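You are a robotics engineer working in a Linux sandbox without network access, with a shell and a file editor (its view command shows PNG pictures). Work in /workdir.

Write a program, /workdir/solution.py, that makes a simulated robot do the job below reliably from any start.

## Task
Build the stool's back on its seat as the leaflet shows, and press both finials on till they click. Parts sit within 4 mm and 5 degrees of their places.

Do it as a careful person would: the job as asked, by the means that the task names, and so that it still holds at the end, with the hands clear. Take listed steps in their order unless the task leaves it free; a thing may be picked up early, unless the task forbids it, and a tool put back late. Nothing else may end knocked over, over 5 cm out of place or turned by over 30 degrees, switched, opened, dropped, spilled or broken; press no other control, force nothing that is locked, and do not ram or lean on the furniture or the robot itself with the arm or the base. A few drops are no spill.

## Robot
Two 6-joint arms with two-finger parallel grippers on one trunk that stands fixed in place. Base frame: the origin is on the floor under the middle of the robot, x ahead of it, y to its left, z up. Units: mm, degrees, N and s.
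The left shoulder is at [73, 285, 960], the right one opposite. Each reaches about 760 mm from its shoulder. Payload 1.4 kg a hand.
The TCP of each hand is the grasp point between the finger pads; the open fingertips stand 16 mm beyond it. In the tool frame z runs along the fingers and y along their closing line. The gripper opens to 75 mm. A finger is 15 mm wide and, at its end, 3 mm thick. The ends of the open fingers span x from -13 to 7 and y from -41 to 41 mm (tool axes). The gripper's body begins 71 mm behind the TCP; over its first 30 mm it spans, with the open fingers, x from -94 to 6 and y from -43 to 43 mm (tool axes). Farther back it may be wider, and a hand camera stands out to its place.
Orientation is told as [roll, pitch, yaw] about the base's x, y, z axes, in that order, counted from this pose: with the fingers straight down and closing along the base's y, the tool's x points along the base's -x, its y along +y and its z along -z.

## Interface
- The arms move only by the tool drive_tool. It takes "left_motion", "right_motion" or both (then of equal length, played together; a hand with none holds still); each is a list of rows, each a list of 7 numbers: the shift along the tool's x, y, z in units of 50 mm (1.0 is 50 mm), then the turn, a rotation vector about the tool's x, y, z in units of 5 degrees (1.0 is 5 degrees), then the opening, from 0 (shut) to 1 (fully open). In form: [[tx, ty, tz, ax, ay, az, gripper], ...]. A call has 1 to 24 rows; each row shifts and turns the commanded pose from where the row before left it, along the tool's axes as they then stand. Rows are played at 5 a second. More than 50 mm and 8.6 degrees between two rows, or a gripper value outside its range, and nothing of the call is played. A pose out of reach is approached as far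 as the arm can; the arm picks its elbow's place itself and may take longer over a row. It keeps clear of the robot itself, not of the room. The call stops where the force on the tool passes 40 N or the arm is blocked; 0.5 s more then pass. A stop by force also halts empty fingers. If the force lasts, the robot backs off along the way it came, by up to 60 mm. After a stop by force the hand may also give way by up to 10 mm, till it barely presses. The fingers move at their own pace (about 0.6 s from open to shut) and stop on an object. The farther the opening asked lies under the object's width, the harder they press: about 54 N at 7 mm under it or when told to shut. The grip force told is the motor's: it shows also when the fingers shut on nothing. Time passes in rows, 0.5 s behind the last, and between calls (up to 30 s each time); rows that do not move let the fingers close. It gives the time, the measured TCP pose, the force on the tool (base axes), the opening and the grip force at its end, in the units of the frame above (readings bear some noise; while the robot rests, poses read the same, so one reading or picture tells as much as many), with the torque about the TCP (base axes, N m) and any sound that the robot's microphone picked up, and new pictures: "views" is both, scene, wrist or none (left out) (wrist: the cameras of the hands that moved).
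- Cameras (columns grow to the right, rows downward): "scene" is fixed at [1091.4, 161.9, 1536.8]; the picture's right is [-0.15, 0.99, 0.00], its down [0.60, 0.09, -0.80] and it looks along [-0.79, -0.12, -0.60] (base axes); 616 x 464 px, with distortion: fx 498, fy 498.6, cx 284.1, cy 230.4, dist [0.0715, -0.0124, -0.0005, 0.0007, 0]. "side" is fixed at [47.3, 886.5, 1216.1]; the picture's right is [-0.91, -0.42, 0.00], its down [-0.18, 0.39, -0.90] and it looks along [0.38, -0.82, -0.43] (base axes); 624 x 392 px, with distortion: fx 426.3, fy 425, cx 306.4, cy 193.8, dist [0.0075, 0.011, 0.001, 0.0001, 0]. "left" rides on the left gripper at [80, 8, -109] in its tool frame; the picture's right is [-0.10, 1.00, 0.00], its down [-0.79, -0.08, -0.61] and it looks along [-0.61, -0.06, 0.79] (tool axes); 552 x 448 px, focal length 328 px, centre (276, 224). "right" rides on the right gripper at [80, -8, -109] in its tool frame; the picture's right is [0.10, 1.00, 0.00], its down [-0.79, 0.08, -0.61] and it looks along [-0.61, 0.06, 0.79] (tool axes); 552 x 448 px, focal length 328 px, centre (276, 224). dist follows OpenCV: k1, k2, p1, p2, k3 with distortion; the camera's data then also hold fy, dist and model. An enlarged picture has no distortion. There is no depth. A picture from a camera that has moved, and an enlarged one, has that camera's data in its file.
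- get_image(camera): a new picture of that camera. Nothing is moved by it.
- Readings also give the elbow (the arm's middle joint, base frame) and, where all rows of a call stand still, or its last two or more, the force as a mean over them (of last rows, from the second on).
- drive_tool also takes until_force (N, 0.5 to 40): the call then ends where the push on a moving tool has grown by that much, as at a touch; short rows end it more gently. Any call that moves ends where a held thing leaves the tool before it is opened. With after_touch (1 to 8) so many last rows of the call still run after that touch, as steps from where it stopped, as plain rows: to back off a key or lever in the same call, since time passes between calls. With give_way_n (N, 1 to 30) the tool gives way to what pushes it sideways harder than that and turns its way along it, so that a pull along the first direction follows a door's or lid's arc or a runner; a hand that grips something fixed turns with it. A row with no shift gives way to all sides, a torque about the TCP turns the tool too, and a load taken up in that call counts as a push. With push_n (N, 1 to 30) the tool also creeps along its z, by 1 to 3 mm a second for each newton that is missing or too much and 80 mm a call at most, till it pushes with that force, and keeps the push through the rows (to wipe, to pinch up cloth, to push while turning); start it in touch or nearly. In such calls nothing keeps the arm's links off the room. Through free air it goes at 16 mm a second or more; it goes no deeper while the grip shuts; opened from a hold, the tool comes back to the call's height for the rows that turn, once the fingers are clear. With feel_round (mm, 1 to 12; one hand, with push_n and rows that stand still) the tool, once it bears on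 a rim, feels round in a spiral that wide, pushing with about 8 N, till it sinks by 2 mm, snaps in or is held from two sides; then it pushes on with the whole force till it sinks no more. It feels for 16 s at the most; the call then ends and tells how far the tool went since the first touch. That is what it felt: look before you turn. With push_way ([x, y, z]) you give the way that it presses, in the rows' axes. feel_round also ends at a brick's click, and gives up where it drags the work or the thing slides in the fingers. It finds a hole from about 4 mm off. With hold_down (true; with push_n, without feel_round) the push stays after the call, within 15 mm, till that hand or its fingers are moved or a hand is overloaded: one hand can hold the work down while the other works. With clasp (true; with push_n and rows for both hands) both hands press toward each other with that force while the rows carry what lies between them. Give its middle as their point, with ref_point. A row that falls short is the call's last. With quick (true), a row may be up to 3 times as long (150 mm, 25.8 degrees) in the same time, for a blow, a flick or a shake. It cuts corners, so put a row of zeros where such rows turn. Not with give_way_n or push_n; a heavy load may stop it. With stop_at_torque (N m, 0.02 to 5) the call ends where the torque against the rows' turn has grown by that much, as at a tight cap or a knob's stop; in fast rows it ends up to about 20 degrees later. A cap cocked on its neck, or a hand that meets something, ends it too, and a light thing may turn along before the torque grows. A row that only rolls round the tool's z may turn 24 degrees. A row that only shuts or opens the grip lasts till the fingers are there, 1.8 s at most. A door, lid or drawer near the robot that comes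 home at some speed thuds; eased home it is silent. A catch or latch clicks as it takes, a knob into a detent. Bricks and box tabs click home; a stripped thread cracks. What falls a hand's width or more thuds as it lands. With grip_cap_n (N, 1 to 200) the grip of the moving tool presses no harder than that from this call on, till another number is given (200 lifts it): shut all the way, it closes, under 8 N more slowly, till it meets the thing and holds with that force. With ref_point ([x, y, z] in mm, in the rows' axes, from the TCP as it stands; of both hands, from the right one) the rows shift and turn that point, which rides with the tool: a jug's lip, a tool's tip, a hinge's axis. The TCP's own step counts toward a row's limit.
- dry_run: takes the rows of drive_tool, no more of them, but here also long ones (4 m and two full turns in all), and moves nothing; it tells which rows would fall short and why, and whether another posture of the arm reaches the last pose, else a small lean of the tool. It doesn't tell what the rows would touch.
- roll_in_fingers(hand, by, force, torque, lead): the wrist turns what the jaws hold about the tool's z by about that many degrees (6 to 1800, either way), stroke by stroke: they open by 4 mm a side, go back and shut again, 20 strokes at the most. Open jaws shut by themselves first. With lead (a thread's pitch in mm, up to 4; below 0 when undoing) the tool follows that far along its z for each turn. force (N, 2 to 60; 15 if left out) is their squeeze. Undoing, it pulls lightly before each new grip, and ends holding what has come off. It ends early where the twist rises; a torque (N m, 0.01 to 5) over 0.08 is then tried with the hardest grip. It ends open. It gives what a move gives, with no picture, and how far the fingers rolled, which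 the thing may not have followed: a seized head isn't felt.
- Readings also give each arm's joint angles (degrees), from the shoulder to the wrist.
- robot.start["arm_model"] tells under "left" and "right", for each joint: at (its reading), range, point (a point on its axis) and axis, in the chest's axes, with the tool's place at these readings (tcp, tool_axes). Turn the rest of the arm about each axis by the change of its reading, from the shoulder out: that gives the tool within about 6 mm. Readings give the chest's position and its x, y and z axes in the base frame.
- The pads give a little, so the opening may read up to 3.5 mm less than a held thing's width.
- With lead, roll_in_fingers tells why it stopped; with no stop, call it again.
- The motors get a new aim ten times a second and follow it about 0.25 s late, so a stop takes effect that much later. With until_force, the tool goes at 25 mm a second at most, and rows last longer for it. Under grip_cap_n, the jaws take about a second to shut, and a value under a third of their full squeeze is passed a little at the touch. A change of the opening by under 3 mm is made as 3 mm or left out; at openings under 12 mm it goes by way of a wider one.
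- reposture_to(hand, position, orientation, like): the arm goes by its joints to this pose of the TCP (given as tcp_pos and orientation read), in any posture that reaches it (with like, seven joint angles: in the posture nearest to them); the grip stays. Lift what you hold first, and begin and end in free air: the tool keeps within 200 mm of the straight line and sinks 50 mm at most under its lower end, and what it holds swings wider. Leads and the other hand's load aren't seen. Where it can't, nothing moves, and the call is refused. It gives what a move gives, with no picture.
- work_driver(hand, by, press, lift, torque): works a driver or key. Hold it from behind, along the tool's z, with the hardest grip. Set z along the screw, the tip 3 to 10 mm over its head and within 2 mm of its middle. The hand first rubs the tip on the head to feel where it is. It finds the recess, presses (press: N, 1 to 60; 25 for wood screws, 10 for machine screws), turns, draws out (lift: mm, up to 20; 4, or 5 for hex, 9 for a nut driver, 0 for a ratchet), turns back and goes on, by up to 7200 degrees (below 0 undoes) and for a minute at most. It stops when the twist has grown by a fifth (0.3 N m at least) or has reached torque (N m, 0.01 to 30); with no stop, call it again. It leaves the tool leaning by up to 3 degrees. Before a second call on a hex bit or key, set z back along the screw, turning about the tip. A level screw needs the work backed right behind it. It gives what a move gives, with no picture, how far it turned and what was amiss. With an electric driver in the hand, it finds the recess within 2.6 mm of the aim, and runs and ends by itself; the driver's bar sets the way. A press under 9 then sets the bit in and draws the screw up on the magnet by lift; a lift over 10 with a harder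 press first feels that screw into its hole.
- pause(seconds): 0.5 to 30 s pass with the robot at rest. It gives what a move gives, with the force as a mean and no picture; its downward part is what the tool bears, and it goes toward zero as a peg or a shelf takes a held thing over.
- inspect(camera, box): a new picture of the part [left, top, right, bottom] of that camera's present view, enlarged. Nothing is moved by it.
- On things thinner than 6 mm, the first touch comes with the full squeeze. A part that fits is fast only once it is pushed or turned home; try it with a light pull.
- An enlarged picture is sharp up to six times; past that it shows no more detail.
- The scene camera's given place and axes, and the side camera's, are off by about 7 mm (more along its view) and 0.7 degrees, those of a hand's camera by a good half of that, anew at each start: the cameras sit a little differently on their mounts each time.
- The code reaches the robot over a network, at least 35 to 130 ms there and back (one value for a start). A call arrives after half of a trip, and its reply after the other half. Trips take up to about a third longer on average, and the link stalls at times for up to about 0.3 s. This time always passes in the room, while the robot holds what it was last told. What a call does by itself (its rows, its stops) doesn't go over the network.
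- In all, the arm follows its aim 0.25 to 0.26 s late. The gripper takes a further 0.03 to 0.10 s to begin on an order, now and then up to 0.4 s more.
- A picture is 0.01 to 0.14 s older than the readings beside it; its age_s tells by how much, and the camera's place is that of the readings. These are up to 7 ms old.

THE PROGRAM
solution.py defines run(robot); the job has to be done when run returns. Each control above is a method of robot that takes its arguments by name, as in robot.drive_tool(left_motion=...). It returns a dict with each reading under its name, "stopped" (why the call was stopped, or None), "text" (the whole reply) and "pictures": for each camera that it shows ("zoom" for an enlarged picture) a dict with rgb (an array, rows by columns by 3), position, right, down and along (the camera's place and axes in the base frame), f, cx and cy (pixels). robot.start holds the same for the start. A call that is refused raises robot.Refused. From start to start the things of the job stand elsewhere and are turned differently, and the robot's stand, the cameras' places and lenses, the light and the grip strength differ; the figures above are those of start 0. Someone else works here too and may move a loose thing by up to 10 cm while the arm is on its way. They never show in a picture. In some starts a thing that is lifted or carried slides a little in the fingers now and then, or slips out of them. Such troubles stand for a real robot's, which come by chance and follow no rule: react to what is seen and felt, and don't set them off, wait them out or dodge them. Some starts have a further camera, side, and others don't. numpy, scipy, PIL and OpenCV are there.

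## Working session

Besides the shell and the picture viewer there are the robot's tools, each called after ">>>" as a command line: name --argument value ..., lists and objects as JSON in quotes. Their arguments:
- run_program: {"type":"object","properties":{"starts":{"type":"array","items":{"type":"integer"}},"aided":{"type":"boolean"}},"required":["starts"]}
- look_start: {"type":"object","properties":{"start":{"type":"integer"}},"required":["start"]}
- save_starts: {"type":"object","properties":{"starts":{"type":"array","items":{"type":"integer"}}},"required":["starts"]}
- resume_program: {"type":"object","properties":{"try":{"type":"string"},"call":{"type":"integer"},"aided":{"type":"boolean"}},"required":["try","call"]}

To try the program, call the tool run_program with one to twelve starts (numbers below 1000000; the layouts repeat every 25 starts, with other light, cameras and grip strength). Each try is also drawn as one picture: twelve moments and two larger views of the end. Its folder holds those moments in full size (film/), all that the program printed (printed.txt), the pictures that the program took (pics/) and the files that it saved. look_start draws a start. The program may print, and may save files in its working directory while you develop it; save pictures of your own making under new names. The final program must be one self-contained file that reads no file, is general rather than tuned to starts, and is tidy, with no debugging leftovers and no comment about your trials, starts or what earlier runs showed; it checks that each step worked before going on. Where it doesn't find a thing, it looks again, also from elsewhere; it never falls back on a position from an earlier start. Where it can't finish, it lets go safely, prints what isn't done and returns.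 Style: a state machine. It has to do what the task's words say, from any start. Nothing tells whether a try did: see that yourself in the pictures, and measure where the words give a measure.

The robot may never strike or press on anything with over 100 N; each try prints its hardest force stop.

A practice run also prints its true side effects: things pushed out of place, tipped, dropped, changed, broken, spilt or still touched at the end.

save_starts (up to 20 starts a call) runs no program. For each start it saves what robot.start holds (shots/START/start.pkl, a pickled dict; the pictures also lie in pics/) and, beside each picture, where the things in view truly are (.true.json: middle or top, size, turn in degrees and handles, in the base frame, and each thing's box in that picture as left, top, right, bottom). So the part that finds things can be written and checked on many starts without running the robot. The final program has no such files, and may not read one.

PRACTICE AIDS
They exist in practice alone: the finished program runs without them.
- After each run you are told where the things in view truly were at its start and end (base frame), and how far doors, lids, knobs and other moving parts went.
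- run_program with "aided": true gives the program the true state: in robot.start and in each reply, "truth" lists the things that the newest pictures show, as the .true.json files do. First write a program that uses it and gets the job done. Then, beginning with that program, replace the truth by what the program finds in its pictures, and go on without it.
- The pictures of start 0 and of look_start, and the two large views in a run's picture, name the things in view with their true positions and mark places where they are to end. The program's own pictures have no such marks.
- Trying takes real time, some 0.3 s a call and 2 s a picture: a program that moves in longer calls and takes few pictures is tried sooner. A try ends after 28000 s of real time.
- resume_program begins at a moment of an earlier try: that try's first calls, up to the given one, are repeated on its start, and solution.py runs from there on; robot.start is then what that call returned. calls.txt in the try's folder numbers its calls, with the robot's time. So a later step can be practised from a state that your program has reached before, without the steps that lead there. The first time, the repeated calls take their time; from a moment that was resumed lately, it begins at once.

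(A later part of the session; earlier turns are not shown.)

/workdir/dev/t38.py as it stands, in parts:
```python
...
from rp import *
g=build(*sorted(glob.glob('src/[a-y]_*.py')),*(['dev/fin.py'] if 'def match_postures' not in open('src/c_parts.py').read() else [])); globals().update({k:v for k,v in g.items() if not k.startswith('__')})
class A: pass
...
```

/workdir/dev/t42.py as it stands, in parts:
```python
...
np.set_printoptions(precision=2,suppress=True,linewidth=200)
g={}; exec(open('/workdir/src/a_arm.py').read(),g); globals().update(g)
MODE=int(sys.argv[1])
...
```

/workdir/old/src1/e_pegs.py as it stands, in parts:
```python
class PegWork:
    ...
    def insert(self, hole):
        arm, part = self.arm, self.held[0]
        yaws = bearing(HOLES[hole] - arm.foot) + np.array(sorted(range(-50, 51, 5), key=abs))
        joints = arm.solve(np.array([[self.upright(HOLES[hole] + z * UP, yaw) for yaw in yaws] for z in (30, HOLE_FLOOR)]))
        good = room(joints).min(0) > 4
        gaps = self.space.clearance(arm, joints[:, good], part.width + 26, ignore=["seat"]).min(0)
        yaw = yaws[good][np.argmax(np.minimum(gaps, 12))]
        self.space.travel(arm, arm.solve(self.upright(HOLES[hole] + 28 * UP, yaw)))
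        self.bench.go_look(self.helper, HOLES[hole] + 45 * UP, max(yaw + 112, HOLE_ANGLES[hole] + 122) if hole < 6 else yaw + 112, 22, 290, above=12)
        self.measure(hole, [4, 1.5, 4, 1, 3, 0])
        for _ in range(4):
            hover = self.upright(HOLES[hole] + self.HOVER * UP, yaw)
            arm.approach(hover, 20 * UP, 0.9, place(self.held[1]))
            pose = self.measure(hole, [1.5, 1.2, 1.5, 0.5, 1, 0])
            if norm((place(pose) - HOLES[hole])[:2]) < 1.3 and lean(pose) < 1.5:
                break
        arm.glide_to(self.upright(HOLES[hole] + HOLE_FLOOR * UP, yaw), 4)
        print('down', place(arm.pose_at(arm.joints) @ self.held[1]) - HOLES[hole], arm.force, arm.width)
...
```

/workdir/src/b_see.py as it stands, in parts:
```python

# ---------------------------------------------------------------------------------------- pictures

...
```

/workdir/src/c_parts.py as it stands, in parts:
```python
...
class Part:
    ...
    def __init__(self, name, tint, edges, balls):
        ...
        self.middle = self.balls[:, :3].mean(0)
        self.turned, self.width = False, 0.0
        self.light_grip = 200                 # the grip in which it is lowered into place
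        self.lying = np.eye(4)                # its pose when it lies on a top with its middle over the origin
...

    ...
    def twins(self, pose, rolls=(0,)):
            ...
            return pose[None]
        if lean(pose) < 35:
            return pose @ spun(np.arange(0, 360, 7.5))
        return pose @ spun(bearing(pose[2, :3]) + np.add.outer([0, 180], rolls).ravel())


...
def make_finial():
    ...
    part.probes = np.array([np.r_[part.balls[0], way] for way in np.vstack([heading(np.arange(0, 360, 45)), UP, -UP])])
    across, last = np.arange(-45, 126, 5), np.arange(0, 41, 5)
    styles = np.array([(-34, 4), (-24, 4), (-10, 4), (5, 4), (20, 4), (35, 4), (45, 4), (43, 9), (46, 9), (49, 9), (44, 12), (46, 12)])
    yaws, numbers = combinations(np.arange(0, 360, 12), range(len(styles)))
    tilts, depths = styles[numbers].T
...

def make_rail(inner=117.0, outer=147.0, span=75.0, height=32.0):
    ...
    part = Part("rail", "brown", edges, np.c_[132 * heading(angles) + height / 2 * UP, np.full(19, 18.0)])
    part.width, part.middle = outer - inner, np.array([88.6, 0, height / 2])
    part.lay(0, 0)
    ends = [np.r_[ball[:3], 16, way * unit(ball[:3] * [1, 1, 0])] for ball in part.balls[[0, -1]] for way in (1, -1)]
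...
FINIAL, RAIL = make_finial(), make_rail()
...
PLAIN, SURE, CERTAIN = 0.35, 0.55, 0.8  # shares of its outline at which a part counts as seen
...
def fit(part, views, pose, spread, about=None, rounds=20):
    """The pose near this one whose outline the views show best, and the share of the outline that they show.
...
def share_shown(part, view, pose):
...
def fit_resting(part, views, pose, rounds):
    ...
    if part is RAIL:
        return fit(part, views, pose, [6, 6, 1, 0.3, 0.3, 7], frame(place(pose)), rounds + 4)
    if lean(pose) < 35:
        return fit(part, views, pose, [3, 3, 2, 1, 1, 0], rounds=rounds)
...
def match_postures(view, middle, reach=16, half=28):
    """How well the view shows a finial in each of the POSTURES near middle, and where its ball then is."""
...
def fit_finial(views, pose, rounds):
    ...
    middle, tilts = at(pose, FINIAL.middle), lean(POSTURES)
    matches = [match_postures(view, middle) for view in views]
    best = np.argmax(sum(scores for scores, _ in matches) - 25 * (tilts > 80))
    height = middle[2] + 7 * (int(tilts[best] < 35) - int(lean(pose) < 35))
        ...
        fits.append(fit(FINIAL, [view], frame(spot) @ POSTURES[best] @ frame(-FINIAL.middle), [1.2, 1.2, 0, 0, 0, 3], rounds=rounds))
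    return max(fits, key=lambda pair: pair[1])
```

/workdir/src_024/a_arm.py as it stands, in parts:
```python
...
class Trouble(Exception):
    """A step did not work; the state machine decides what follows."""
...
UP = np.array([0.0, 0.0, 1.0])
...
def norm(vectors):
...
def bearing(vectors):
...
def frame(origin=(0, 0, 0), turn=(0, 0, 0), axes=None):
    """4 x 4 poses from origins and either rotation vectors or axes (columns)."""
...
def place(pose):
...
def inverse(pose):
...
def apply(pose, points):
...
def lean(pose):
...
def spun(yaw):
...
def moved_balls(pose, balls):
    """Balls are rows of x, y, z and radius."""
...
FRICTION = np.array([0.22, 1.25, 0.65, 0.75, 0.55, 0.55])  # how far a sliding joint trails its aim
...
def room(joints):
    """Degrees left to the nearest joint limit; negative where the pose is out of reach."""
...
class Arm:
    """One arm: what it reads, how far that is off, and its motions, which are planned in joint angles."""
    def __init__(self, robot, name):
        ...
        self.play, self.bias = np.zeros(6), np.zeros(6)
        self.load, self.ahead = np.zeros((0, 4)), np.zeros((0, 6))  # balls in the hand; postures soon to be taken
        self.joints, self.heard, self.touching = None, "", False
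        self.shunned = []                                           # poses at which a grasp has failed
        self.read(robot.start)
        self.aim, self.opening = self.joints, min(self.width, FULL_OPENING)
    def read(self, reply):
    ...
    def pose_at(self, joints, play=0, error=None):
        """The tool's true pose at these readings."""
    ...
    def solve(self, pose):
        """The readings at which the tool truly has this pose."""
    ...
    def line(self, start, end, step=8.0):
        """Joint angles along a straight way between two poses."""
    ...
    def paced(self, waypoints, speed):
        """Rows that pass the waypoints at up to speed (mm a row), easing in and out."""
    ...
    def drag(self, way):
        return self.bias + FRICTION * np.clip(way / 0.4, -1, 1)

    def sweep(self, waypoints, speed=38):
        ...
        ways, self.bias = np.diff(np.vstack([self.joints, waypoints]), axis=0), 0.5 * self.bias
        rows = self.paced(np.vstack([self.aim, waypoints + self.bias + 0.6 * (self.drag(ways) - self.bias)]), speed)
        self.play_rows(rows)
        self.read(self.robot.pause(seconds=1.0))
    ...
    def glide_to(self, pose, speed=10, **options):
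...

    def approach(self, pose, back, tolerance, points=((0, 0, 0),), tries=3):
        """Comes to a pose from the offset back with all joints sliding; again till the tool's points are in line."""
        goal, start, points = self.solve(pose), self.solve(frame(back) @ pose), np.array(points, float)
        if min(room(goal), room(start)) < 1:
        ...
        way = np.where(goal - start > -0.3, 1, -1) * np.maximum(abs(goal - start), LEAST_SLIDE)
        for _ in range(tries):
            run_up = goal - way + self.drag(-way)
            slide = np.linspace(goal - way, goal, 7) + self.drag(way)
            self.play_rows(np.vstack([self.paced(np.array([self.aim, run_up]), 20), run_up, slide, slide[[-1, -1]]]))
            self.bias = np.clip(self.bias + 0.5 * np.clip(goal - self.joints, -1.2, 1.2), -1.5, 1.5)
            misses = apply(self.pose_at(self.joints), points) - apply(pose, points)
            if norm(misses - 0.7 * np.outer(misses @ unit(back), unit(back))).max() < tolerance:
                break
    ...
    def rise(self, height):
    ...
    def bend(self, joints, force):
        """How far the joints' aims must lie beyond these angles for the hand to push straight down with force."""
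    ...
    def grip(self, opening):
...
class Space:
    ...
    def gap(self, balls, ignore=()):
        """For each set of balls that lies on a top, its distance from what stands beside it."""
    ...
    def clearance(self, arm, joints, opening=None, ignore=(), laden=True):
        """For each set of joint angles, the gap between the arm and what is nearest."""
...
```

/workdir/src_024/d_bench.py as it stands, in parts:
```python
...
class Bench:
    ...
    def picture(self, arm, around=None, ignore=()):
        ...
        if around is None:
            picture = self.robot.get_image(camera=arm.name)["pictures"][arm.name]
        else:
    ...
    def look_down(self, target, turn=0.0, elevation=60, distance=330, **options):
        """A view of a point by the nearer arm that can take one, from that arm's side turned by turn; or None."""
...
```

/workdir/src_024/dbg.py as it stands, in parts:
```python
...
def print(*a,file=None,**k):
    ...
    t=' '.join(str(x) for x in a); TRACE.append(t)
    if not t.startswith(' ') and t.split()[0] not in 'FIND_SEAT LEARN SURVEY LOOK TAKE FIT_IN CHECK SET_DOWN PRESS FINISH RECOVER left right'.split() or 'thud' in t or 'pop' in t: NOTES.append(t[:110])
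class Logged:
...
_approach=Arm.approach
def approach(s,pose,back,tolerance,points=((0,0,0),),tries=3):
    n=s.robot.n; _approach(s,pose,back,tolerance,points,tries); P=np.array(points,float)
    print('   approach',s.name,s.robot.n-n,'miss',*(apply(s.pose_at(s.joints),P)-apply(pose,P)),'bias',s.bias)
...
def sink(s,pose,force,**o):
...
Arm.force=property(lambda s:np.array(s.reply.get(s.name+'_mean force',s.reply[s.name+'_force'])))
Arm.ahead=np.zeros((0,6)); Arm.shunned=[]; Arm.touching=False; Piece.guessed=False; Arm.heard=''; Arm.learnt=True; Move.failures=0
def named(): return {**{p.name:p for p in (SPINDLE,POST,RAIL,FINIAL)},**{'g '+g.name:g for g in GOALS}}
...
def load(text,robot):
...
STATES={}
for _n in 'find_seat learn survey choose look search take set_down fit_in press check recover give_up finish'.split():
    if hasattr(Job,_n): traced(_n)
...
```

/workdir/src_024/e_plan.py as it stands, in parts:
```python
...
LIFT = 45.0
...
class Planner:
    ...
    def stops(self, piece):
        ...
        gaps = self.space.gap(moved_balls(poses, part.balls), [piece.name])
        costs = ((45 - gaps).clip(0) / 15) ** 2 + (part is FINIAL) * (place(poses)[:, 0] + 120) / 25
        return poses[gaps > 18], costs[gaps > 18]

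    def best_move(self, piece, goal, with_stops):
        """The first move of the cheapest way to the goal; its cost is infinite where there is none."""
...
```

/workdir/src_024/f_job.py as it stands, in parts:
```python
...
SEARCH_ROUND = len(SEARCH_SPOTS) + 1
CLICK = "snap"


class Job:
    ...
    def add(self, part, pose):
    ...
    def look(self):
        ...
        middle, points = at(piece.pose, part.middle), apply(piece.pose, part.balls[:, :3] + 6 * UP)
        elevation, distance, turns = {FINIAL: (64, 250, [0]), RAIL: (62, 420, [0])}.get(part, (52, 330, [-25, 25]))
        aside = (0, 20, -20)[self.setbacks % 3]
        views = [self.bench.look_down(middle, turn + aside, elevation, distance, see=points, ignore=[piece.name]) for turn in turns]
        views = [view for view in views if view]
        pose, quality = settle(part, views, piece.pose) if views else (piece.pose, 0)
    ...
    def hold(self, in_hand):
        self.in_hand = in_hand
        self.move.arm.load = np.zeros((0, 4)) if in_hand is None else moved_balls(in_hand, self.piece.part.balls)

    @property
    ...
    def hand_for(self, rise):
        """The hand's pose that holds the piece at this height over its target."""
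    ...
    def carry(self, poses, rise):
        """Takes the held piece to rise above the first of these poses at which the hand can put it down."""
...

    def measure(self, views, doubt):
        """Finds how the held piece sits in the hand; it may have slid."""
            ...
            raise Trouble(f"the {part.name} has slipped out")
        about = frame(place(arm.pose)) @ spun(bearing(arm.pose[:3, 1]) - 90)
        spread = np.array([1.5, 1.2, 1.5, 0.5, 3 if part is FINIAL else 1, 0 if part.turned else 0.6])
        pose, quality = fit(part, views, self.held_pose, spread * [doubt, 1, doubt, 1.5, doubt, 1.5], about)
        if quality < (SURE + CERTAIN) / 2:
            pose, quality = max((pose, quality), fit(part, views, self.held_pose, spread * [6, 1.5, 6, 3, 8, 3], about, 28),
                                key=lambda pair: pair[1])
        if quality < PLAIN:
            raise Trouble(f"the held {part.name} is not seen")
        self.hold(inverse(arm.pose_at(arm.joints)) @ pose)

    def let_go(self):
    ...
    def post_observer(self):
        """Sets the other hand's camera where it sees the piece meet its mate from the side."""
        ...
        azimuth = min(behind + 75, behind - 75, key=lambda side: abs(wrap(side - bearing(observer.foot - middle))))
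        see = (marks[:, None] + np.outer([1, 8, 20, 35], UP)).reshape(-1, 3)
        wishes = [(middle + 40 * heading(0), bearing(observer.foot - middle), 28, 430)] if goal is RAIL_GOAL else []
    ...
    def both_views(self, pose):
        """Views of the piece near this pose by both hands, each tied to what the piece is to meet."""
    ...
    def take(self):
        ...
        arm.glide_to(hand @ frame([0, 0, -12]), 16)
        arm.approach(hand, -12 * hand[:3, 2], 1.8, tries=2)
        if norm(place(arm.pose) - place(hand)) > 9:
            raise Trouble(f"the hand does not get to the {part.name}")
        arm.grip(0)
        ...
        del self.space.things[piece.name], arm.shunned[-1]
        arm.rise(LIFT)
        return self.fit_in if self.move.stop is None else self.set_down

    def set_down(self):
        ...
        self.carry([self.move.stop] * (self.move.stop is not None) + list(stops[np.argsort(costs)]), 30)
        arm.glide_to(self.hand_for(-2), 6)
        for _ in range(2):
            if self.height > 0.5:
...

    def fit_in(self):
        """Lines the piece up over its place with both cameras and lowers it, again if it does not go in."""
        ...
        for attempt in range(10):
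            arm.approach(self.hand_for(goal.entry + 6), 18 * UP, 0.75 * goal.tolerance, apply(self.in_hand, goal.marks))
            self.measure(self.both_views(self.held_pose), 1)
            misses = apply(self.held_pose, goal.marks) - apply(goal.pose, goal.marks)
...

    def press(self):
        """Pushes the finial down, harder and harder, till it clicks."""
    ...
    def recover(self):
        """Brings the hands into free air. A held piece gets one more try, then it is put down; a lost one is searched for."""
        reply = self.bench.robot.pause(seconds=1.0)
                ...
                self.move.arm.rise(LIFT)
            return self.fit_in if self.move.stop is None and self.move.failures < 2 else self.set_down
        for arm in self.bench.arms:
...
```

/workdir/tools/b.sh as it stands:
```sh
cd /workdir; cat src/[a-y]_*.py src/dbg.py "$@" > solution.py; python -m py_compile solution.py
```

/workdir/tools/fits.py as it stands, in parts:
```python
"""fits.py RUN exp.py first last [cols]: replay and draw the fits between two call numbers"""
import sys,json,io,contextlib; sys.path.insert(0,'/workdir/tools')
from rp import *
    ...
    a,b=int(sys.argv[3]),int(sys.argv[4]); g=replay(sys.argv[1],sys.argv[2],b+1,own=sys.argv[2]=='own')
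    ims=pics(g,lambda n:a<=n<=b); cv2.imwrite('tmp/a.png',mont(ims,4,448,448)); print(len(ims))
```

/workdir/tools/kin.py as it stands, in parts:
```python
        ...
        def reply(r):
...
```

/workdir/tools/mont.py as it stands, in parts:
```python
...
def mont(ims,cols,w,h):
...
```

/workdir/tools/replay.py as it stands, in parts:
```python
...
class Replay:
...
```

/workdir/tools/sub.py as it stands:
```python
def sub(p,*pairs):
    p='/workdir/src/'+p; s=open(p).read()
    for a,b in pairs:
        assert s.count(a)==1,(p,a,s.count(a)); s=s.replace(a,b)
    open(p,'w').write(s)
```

```bash
cd /workdir && rm -f tmp/a.png && cat > dev/t45.py <<'E'
import sys; sys.path.insert(0,'/workdir/tools')
from fits import *
D=glob.glob('/workdir/runs/024_start112')[0]
R=Replay(D); ims=[]
for n in range(312,392):
    e=R.log[n]
    if e['name']=='get_image':
        r=R.reply(n)
        for c,p in r['pictures'].items(): ims.append((np.ascontiguousarray(p['rgb'][::-1,::-1,::-1]),'#%d %s'%(n,c)))
print(len(ims))
cv2.imwrite('tmp/a.png',mont(ims[:4]+ims[-4:],4,440,357))
E
python dev/t45.py
```

```text
24
```

View /workdir/tmp/a.png

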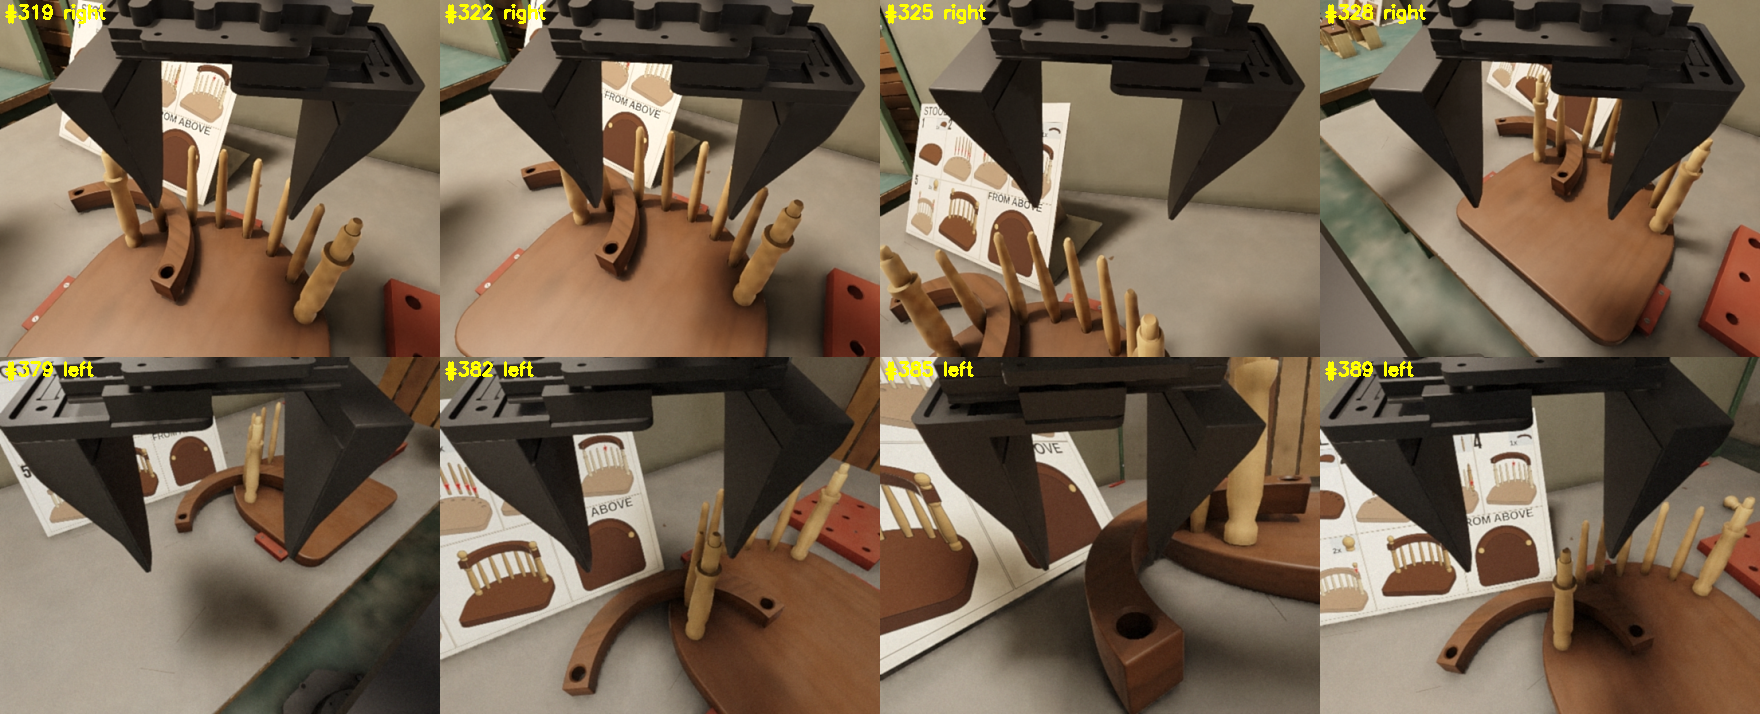

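```bash
cd /workdir && cp -r src src_025 && PYTHONPATH=tools python - <<'E'
from sub import sub
sub('a_arm.py',
("""        self.load, self.ahead = np.zeros((0, 4)), np.zeros((0, 6))  # balls in the hand; postures soon to be taken
""","""        self.load, self.weight = np.zeros((0, 4)), 0.0  # what the hand holds, as balls, and in newtons
        self.ahead = np.zeros((0, 6))                   # postures soon to be taken
"""),
("""        self.shunned = []                                           # poses at which a grasp has failed
""","""        self.shunned = []                               # poses at which a grasp has failed
"""),
("""        return self.bias + FRICTION * np.clip(way / 0.4, -1, 1)
""","""        \"\"\"How far the joints' aims must lie beyond their angles while they go this way.\"\"\"
        return self.bias + self.bend(self.joints, -self.weight) + FRICTION * np.clip(way / 0.4, -1, 1)
"""),
("""        rows = self.paced(np.vstack([self.aim, waypoints + self.bias + 0.6 * (self.drag(ways) - self.bias)]), speed)
""","""        rows = self.paced(np.vstack([self.aim, waypoints + 0.4 * self.drag(0 * ways) + 0.6 * self.drag(ways)]), speed)
"""),
("""    def approach(self, pose, back, tolerance, points=((0, 0, 0),), tries=3):
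        \"\"\"Comes to a pose from the offset back with all joints sliding; again till the tool's points are in line.\"\"\"
""","""    def approach(self, pose, back, tolerance, points=((0, 0, 0),), slack=0.0):
        \"\"\"Comes to a pose from the offset back with all joints sliding; again till the tool's points are in line.

        slack is the share of a miss along that way which does not count.
        \"\"\"
"""),
("""        for _ in range(tries):
            run_up""","""        scale = max(1, 0.55 / np.sin(np.radians(goal[2] - 14) / 2))  # a stretched arm needs wider corrections
        for _ in range(3):
            run_up"""),
("""            self.bias = np.clip(self.bias + 0.5 * np.clip(goal - self.joints, -1.2, 1.2), -1.5, 1.5)
""","""            self.bias = np.clip(self.bias + np.clip(0.5 * (goal - self.joints), -0.6 * scale, 0.6 * scale), -2 * scale, 2 * scale)
"""),
("norm(misses - 0.7 * np.outer","norm(misses - slack * np.outer"))
sub('c_parts.py',
("""        self.turned, self.width = False, 0.0
""","""        self.turned, self.width, self.weight = False, 0.0, 0.0
"""),
("""        if lean(pose) < 35:
            return pose @ spun(np.arange(0, 360, 7.5))""","""        if not 35 < lean(pose) < 145:
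            return pose @ spun(np.arange(0, 360, 7.5))"""),
("across, last = np.arange(-45, 126, 5), np.arange(0, 41, 5)","across, last = np.arange(-180, 180, 5), np.arange(0, 41, 5)"),
("""    styles = np.array([(-34, 4), (-24, 4), (-10, 4), (5, 4), (20, 4), (35, 4), (45, 4), (43, 9), (46, 9), (49, 9), (44, 12), (46, 12)])
""","""    styles = np.array([(tilt, 4) for tilt in (-34, -24, -10, 5, 20, 35, 45, 48, 51)]
                      + [(51, 7), (43, 9), (46, 9), (49, 9), (44, 12), (46, 12)])
"""),
("""    part.width, part.middle = outer - inner, np.array([88.6, 0, height / 2])
""","""    part.width, part.middle, part.weight = outer - inner, np.array([88.6, 0, height / 2]), 2.0
"""),
("""        return fit(part, views, pose, [6, 6, 1, 0.3, 0.3, 7], frame(place(pose)), rounds + 4)
""","""        level, quality = fit(part, views, pose, [6, 6, 1, 0.3, 0.3, 7], frame(place(pose)), rounds + 4)
        if quality > 0.88 or not leaning:
            return level, quality
        tilted = fit(part, views, level, [8, 8, 12, 8, 8, 5], rounds=rounds + 12)
        return tilted if tilted[1] > quality + 0.05 else (level, quality)
"""),
("""    matches = [match_postures(view, middle) for view in views]
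""","""    views = [view for view in views if share_shown(FINIAL, view, pose) > 0.6] or views
    matches = [match_postures(view, middle) for view in views]
"""),
("""    return max(fits, key=lambda pair: pair[1])
""","""    return max(fits, key=lambda pair: pair[1])[0], np.mean([quality for _, quality in fits])
"""))
sub('e_plan.py',
("""        costs = ((45 - gaps).clip(0) / 15) ** 2 + (part is FINIAL) * (place(poses)[:, 0] + 120) / 25
""","""        costs = ((45 - gaps).clip(0) / 15) ** 2
        if part is FINIAL:  # standing, it is best well clear of the back; lying, it may roll and is best clear of the edge
            costs += np.where(lean(poses) < 35, (place(poses)[:, 0] + 120) / 25, (norm(place(poses)) - 70) / 15)
"""))
sub('f_job.py',
("""        elevation, distance, turns = {FINIAL: (64, 250, [0]), RAIL: (62, 420, [0])}.get(part, (52, 330, [-25, 25]))
        aside = (0, 20, -20)[self.setbacks % 3]
        views = [self.bench.look_down(middle, turn + aside, elevation, distance, see=points, ignore=[piece.name]) for turn in turns]
""","""        elevation, distance, turn = {FINIAL: (58, 250, 30), RAIL: (58, 420, 20)}.get(part, (52, 330, 25))
        turns = np.add([-turn, turn], (0, 20, -20)[self.setbacks % 3])
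        views = [self.bench.look_down(middle, turn, elevation, distance, see=points, ignore=[piece.name]) for turn in turns]
"""),
("""        self.in_hand = in_hand
        self.move.arm.load = np.zeros((0, 4)) if in_hand is None else moved_balls(in_hand, self.piece.part.balls)
""","""        self.in_hand, arm, part = in_hand, self.move.arm, self.piece.part
        arm.load, arm.weight = (np.zeros((0, 4)), 0) if in_hand is None else (moved_balls(in_hand, part.balls), part.weight)
"""),
("""        if quality < PLAIN:
            raise Trouble(f"the held {part.name} is not seen")
        self.hold(inverse(arm.pose_at(arm.joints)) @ pose)
""","""        if quality < (SURE if part is FINIAL else PLAIN):
            raise Trouble(f"the held {part.name} is not seen")
        self.hold(inverse(arm.pose_at(arm.joints)) @ pose)
        joints = arm.solve(self.hand_for(0))
        if room(joints) < 2 or self.space.clearance(arm, joints, ignore=["left", "right"], laden=False) < -2:
            raise Trouble(f"the {part.name} has turned in the fingers")
"""),
("""        arm.approach(hand, -12 * hand[:3, 2], 1.8, tries=2)
        if norm(place(arm.pose) - place(hand)) > 9:
""","""        arm.approach(hand, -12 * hand[:3, 2], 1.8, slack=0 if part is FINIAL else 0.7)
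        if norm(place(arm.pose) - place(hand)) > (4.5 if part is FINIAL else 9):
"""),
("""        arm.rise(LIFT)
        return self.fit_in if self.move.stop is None else self.set_down
""","""        for _ in range(4):
            arm.rise(LIFT)
            if self.space.gap(moved_balls(self.held_pose, part.balls)) > 5:
                break
        return self.fit_in if self.move.stop is None else self.set_down
"""),
("""        arm.glide_to(self.hand_for(-2), 6)
""","""        arm.glide_to(self.hand_for(-2), 6, grip_cap_n=6 if piece.part.turned else 200)
"""),
("""apply(self.in_hand, goal.marks))
            self.measure""","""apply(self.in_hand, goal.marks), 0.7)
            if self.height > goal.entry + 15:
                raise Trouble(f"the hand is held up over the place of the {goal.name}")
            self.measure"""))
sub('dbg.py',("tolerance,points=((0,0,0),),tries=3):\n    n=s.robot.n; _approach(s,pose,back,tolerance,points,tries)","tolerance,points=((0,0,0),),slack=0.):\n    n=s.robot.n; _approach(s,pose,back,tolerance,points,slack)"),
("Arm.ahead=np.zeros((0,6));","Arm.weight=0; Arm.ahead=np.zeros((0,6));"))
E
grep -n -E "sink:|approach|FIT_IN|RECOVER|fit spindle|STOPPED" runs/024_start109/trace.txt | awk -F: '$1>0' | grep -n -B12 -A3 "miss \[.* 1[0-9]\.[0-9]\]" | cut -c1-150 | head -40
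```

```text
22-40:   fit spindle #136 rl [134.6  20.1  32.4] moved [0.3 1.9 1.9] lean 0.8@-172 yaw 66.2 q 0.78
23-41:   approach right 2 miss [0.4 0.3 0.8] bias [ 0.   0.1 -0.2 -0.   0.2  0. ]
24-42:   fit spindle #140 rl [131.1  23.    5.9] moved [ 0.5 -0.4 -0.9] lean 0.7@-106 yaw 67.5 q 0.83
25-43:   sink: tcp off [ 6.2  6.4 18. ] turn [ 2.2 -2.1  0.3] F [-5.  -3.   5.8] w 16.5
26-44:   approach right 3 miss [-0.4 -0.8 -0.4] bias [ 0.1  0.2 -0.3 -0.   0.1  0.1]
27-45:   fit spindle #148 rl [126.5  14.7   6.8] moved [-0.1 -3.6  0.8] lean 3.4@45 yaw 67.4 q 0.75
28-46:   approach right 3 miss [ 0.7  0.1 -0.4] bias [ 0.2  0.2 -0.  -0.4 -0.2 -0.1]
29-47:   fit spindle #153 rl [130.9  21.9   5.3] moved [ 0.4  1.  -0.4] lean 1.3@74 yaw 67.3 q 0.73
30-48:   sink: tcp off [ 3.6  8.1 15. ] turn [ 2.3 -1.7  0.9] F [-0.2  0.8  4.6] w 16.5
31-49:   approach right 3 miss [-0.8  0.8 -0.2] bias [-0.   0.1 -0.1 -0.  -0.  -0.1]
32-50:   fit spindle #161 rl [127.1  21.7   6.5] moved [-0.4  0.   0.3] lean 1.1@31 yaw 67.5 q 0.49
33-51:   fit spindle #161 rl [120.3   6.8  11.4] moved [ 6.4 11.6 -0.8] lean 21.9@61 yaw 67.9 q 0.84
34:52:   approach right 3 miss [ 4.8  0.5 15.3] bias [ 0.1  1.5  0.4 -0.6 -0.2 -0.5]
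35-53:   fit spindle #166 rl [133.   22.7  25.1] moved [-4.1 -0.6  3.8] lean 2.6@-156 yaw 67.2 q 0.72
36:54:   approach right 3 miss [ 5.1  4.8 18.7] bias [ 0.2  1.5  0.7  0.3 -0.1 -1.2]
37-55:   fit spindle #171 rl [138.1  27.1  24.4] moved [ 2.2  0.1 -0.4] lean 2.8@-154 yaw 67.6 q 0.77
38:56:   approach right 3 miss [ 5.7  4.1 17.3] bias [ 0.1  1.5  0.9  1.4 -0.1 -0.4]
39-57:   fit spindle #176 rl [135.5  26.3  22.7] moved [-0.5 -0.4 -0.6] lean 2.5@-153 yaw 67.6 q 0.75
40:58:   approach right 3 miss [ 3.8  3.7 15.1] bias [ 0.1  1.5  1.2  1.5  0.2 -0.3]
41-59:   fit spindle #181 rl [134.4  26.7  21.7] moved [0.5 0.8 0.6] lean 1.7@-153 yaw 67.6 q 0.77
42:60:   approach right 3 miss [ 4.   2.9 15.5] bias [-0.   1.5  1.1  1.5  0.2 -0.4]
43-61:   fit spindle #186 rl [133.   27.3  21.5] moved [-0.7  1.8 -0. ] lean 1.3@-125 yaw 67.3 q 0.74
44:62:   approach right 3 miss [ 3.   3.9 15.6] bias [-0.3  1.5  0.9  1.5 -0.1 -0.7]
45-63:   fit spindle #191 rl [134.1  27.7  20.3] moved [ 0.3  1.3 -1.3] lean 2.1@-152 yaw 67.6 q 0.75
46-65:RECOVER #191 t=438 
47-66:FIT_IN #194 t=446 
```

```bash
cd /workdir && python - <<'E'
import pickle,numpy as np
L=pickle.load(open('runs/024_start109/log.pkl','rb'))
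for n in (139,140,152,153):
    T=L[n]['reply'].get('truth',[])
    for t in T:
        if 'seat' in t['name'] and n==139: print({k:v for k,v in t.items() if k not in('box',)})
        if 'spindle' in t['name'] and t['centre'][2]>845: print(n,{k:v for k,v in t.items() if k not in('box',)})
T=L[-1]['reply'].get('truth',[])
for e in L[::-1]:
    T=e.get('reply',{}).get('truth',[])
    if sum('spindle' in t['name'] for t in T)>=6: print([t['centre'] for t in T if 'spindle' in t['name']]); break
E
cat dev/t17.py; python dev/t17.py 024_start109 137 143
```

```text
139 {'name': 'spindle', 'centre': [533.0, 122.0, 855.0], 'size': [17.0, 17.0, 164.0], 'yaw': -23.0, 'tilt': 1, 'foot_top_z': [773.0, 937.0]}
{'name': 'stool seat', 'centre': [407.0, 100.0, 754.0], 'size': [320.0, 305.0, 28.0], 'yaw': -90.0, 'tilt': 0, 'foot_top_z': [740.0, 768.0]}
140 {'name': 'spindle', 'centre': [533.0, 122.0, 855.0], 'size': [17.0, 17.0, 164.0], 'yaw': -23.0, 'tilt': 1, 'foot_top_z': [773.0, 937.0]}
152 {'name': 'spindle', 'centre': [535.0, 129.0, 855.0], 'size': [17.0, 17.0, 164.0], 'yaw': -29.0, 'tilt': 9, 'foot_top_z': [772.0, 937.0]}
153 {'name': 'spindle', 'centre': [535.0, 129.0, 855.0], 'size': [17.0, 17.0, 164.0], 'yaw': -29.0, 'tilt': 9, 'foot_top_z': [772.0, 937.0]}
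[[530.0, 121.0, 830.0], [530.0, 77.0, 830.0], [515.0, 35.0, 830.0], [515.0, 163.0, 830.0], [487.0, 0.0, 830.0], [488.0, 198.0, 830.0]]
import sys,pickle,glob,re
import numpy as np
np.set_printoptions(precision=1,suppress=True,linewidth=200)
g={}; exec(open('/workdir/src/a_arm.py').read(),g); globals().update(g)
D=glob.glob(f'/workdir/runs/{sys.argv[1]}*')[0]; L=pickle.load(open(D+'/log.pkl','rb')); nm=sys.argv[4] if len(sys.argv)>4 else 'right'
side=1 if nm=='right' else -1
P=read_pose(L[0]['reply'],nm)
J=lambda P:unchain(side,frame(-SHOULDERS[nm])@P)
for n,e in enumerate(L):
    r=e.get('reply',{}); rows=e['kw'].get(nm+'_motion')
    if rows:
        for w in rows: P=P@frame(np.array(w[:3])*50,np.array(w[3:6])*5)
        if r.get('stopped'): P=read_pose(r,nm)
    if int(sys.argv[2])<=n<int(sys.argv[3]) and nm+'_tcp_pos' in r and (rows or e['name']=='pause'):
        M=read_pose(r,nm)
        print(n,e['name'][:5],len(rows or []),'t %.1f'%r['clock'],'q',J(M),'aim-q',J(P)-J(M),'tcp',place(P)-place(M),'F',r.get(nm+'_mean force',r[nm+'_force']),'w',r[nm+'_width'],r.get('stopped') or '')
137 drive 14 t 316.3 q [ 36.9  56.5  66.6   5.8  63.9 -19. ] aim-q [0.4 3.9 0.5 0.2 1.2 0.2] tcp [-10.   -6.5 -46.1] F [0.89, -0.21, 2.38] w 15.7 
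138 drive 15 t 320.0 q [ 36.9  57.   66.5   5.2  64.  -18.8] aim-q [0.4 3.8 0.4 0.6 1.2 0.1] tcp [-10.7  -6.9 -45. ] F [0.21, -0.42, 2.13] w 15.7 
141 drive 14 t 324.4 q [ 37.   58.6  66.8   0.9  63.9 -18.8] aim-q [ 0.1  5.3  1.   3.8  1.7 -0.7] tcp [-22.5 -21.6 -73.8] F [-5.02, -3.0, 5.83] w 16.5 
142 drive 3 t 325.6 q [ 37.   58.6  66.8   0.8  63.7 -18.8] aim-q [ 0.2  5.3  1.   3.9  1.9 -0.7] tcp [-22.4 -21.8 -73.8] F [-3.64, -2.99, 6.1] w 15.7 
```

```bash
cd /workdir && PYTHONPATH=tools python - <<'E'
from sub import sub
s=open('src/f_job.py').read()
a=s.index("    def fit_in(self):"); b=s.index("    def press(self):")
new='''    def line_up(self):
        """Brings the piece over its place and lines it up with both cameras."""
        arm, goal = self.move.arm, self.move.goal
        self.carry([goal.pose], goal.entry + 25)
        self.post_observer()
        self.measure(2.5)
        for attempt in range(8):
            arm.approach(self.hand_for(goal.entry + 6), 18 * UP, 0.75 * goal.tolerance, apply(self.in_hand, goal.marks), 0.7)
            if self.height > goal.entry + 15:
                break
            self.measure(1)
            misses = apply(self.held_pose, goal.marks) - apply(goal.pose, goal.marks)
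            if (norm(misses[:, :2]).max() < goal.tolerance * (1 + attempt / 5) and self.height > goal.entry
                    and lean(self.held_pose) < (6 if goal.part is FINIAL else 2)):
                return self.lower
        raise Trouble(f"the {goal.name} cannot be lined up")

    def lower(self):
        """Lowers the piece into its place; the hand stays high or goes aside if it has missed."""
        arm, goal = self.move.arm, self.move.goal
        arm.sink(self.hand_for(0), 1.5, grip_cap_n=goal.part.light_grip)
        depth, aside = goal.entry - self.height, norm((place(arm.pose) - place(self.hand_for(0)))[:2])
        if depth > 0.35 * goal.entry and aside < 0.45 * depth:
            return self.press if goal.part is FINIAL else self.check
        arm.grip(0)
        arm.glide_to(self.hand_for(goal.entry + 25), 6)
        raise Trouble(f"the {goal.name} does not go in")

'''
open('src/f_job.py','w').write((s[:a]+new+s[b:]).replace('self.fit_in','self.line_up'))
sub('f_job.py',
("    def measure(self, views, doubt):","    def measure(self, doubt):"),
("""        about = frame(place(arm.pose)) @ spun(bearing(arm.pose[:3, 1]) - 90)
""","""        views, about = self.both_views(self.held_pose), frame(place(arm.pose)) @ spun(bearing(arm.pose[:3, 1]) - 90)
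"""),
("""        if quality < (SURE + CERTAIN) / 2:
            pose, quality = max((pose, quality), fit(part, views, self.held_pose, spread * [6, 1.5, 6, 3, 8, 3], about, 28),
                                key=lambda pair: pair[1])
""","""        if quality < (SURE + CERTAIN) / 2 or doubt > 1:
            slid = fit(part, views, self.held_pose, spread * [6, 1.5, 6, 3, 8, 3], about, 28)
            pose, quality = slid if slid[1] > quality + 0.03 else (pose, quality)
"""),
("""        see = (marks[:, None]""","""        azimuth += ASIDE[self.move.failures % 3]
        see = (marks[:, None]"""),
("turns = np.add([-turn, turn], (0, 20, -20)[self.setbacks % 3])","turns = np.add([-turn, turn], ASIDE[self.setbacks % 3])"),
('''CLICK = "snap"
''','''ASIDE = (0, 20, -20)  # after a setback, the next look is from another side
CLICK = "snap"
'''),
("A held piece gets one more try, then","A held piece gets two more tries, then"),
("self.move.failures < 2 else","self.move.failures < 3 else"))
sub('dbg.py',("set_down fit_in press","set_down line_up lower press"),("TAKE FIT_IN CHECK","TAKE LINE_UP LOWER CHECK"))
E
sed -n '/def post_observer/,/def both_views/p' src/f_job.py; (export OMP_NUM_THREADS=1; python tools/kin.py 20 11 fin > tmp/k1.txt 2>&1 & python tools/kin.py 3 > tmp/k2.txt 2>&1; wait); cat tmp/k1.txt tmp/k2.txt
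```

```text
    def post_observer(self):
        """Sets the other hand's camera where it sees the piece meet its mate from the side."""
        arm, goal = self.move.arm, self.move.goal
        observer, marks = self.bench.other(arm), apply(goal.pose, goal.marks) + goal.entry * UP
        middle, observer.opening = marks.mean(0), FULL_OPENING
        behind = bearing(place(arm.pose @ arm.lens()) - middle)
        azimuth = min(behind + 75, behind - 75, key=lambda side: abs(wrap(side - bearing(observer.foot - middle))))
        azimuth += ASIDE[self.move.failures % 3]
        see = (marks[:, None] + np.outer([1, 8, 20, 35], UP)).reshape(-1, 3)
        wishes = [(middle + 40 * heading(0), bearing(observer.foot - middle), 28, 430)] if goal is RAIL_GOAL else []
        wishes += [(middle + 25 * UP, azimuth, 22, 290), (middle + 25 * UP, bearing(observer.foot - middle), 30, 330)]
        ahead = arm.solve(np.array([self.hand_for(0), self.hand_for(0) @ frame([0, 0, -BACK_OFF])]))
        arm.ahead = ahead[room(ahead) > 0]
        try:
            if not any(self.bench.go_look(observer, *wish, above=13, see=see) for wish in wishes):
                raise Trouble("the other camera finds no place to watch from")
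        finally:
            arm.ahead = ahead[:0]

    def both_views(self, pose):
20 (0, 0) placed 11 rF67* lF23* lF5 rF28* rF8 t 209 cpu 38 
11 (1, 1) placed 11 lF51* lF24* lF5 rF56* rF27* rF8 t 256 cpu 55 
3 (1, 1) placed 11 rS6 rS7 rS6 rS6 rS5 rS5 rP7 rP5 lR8 rF26* lF6 rF25* rF6 t 485 cpu 49 
```

```bash
cd /workdir && sh tools/b.sh && python -c "import ast;ast.parse(open('solution.py').read())" && grep -c STOP_AT solution.py && tail -3 solution.py | cut -c1-100; free -m | head -2; df -h /workdir | tail -1
```

```text
2
        print('END #%d t=%.0f placed %d'%(robot.n,robot.clock,len(job.placed)))
    except Exception: traceback.print_exc(file=sys.stdout)
    finally: robot.save(); _print(' | '.join(NOTES)[-900:])
               total        used        free      shared  buff/cache   available
Mem:            3984         350        3481          13         379        3634
/dev/vda        252G  3.6G   78G   5% /
```

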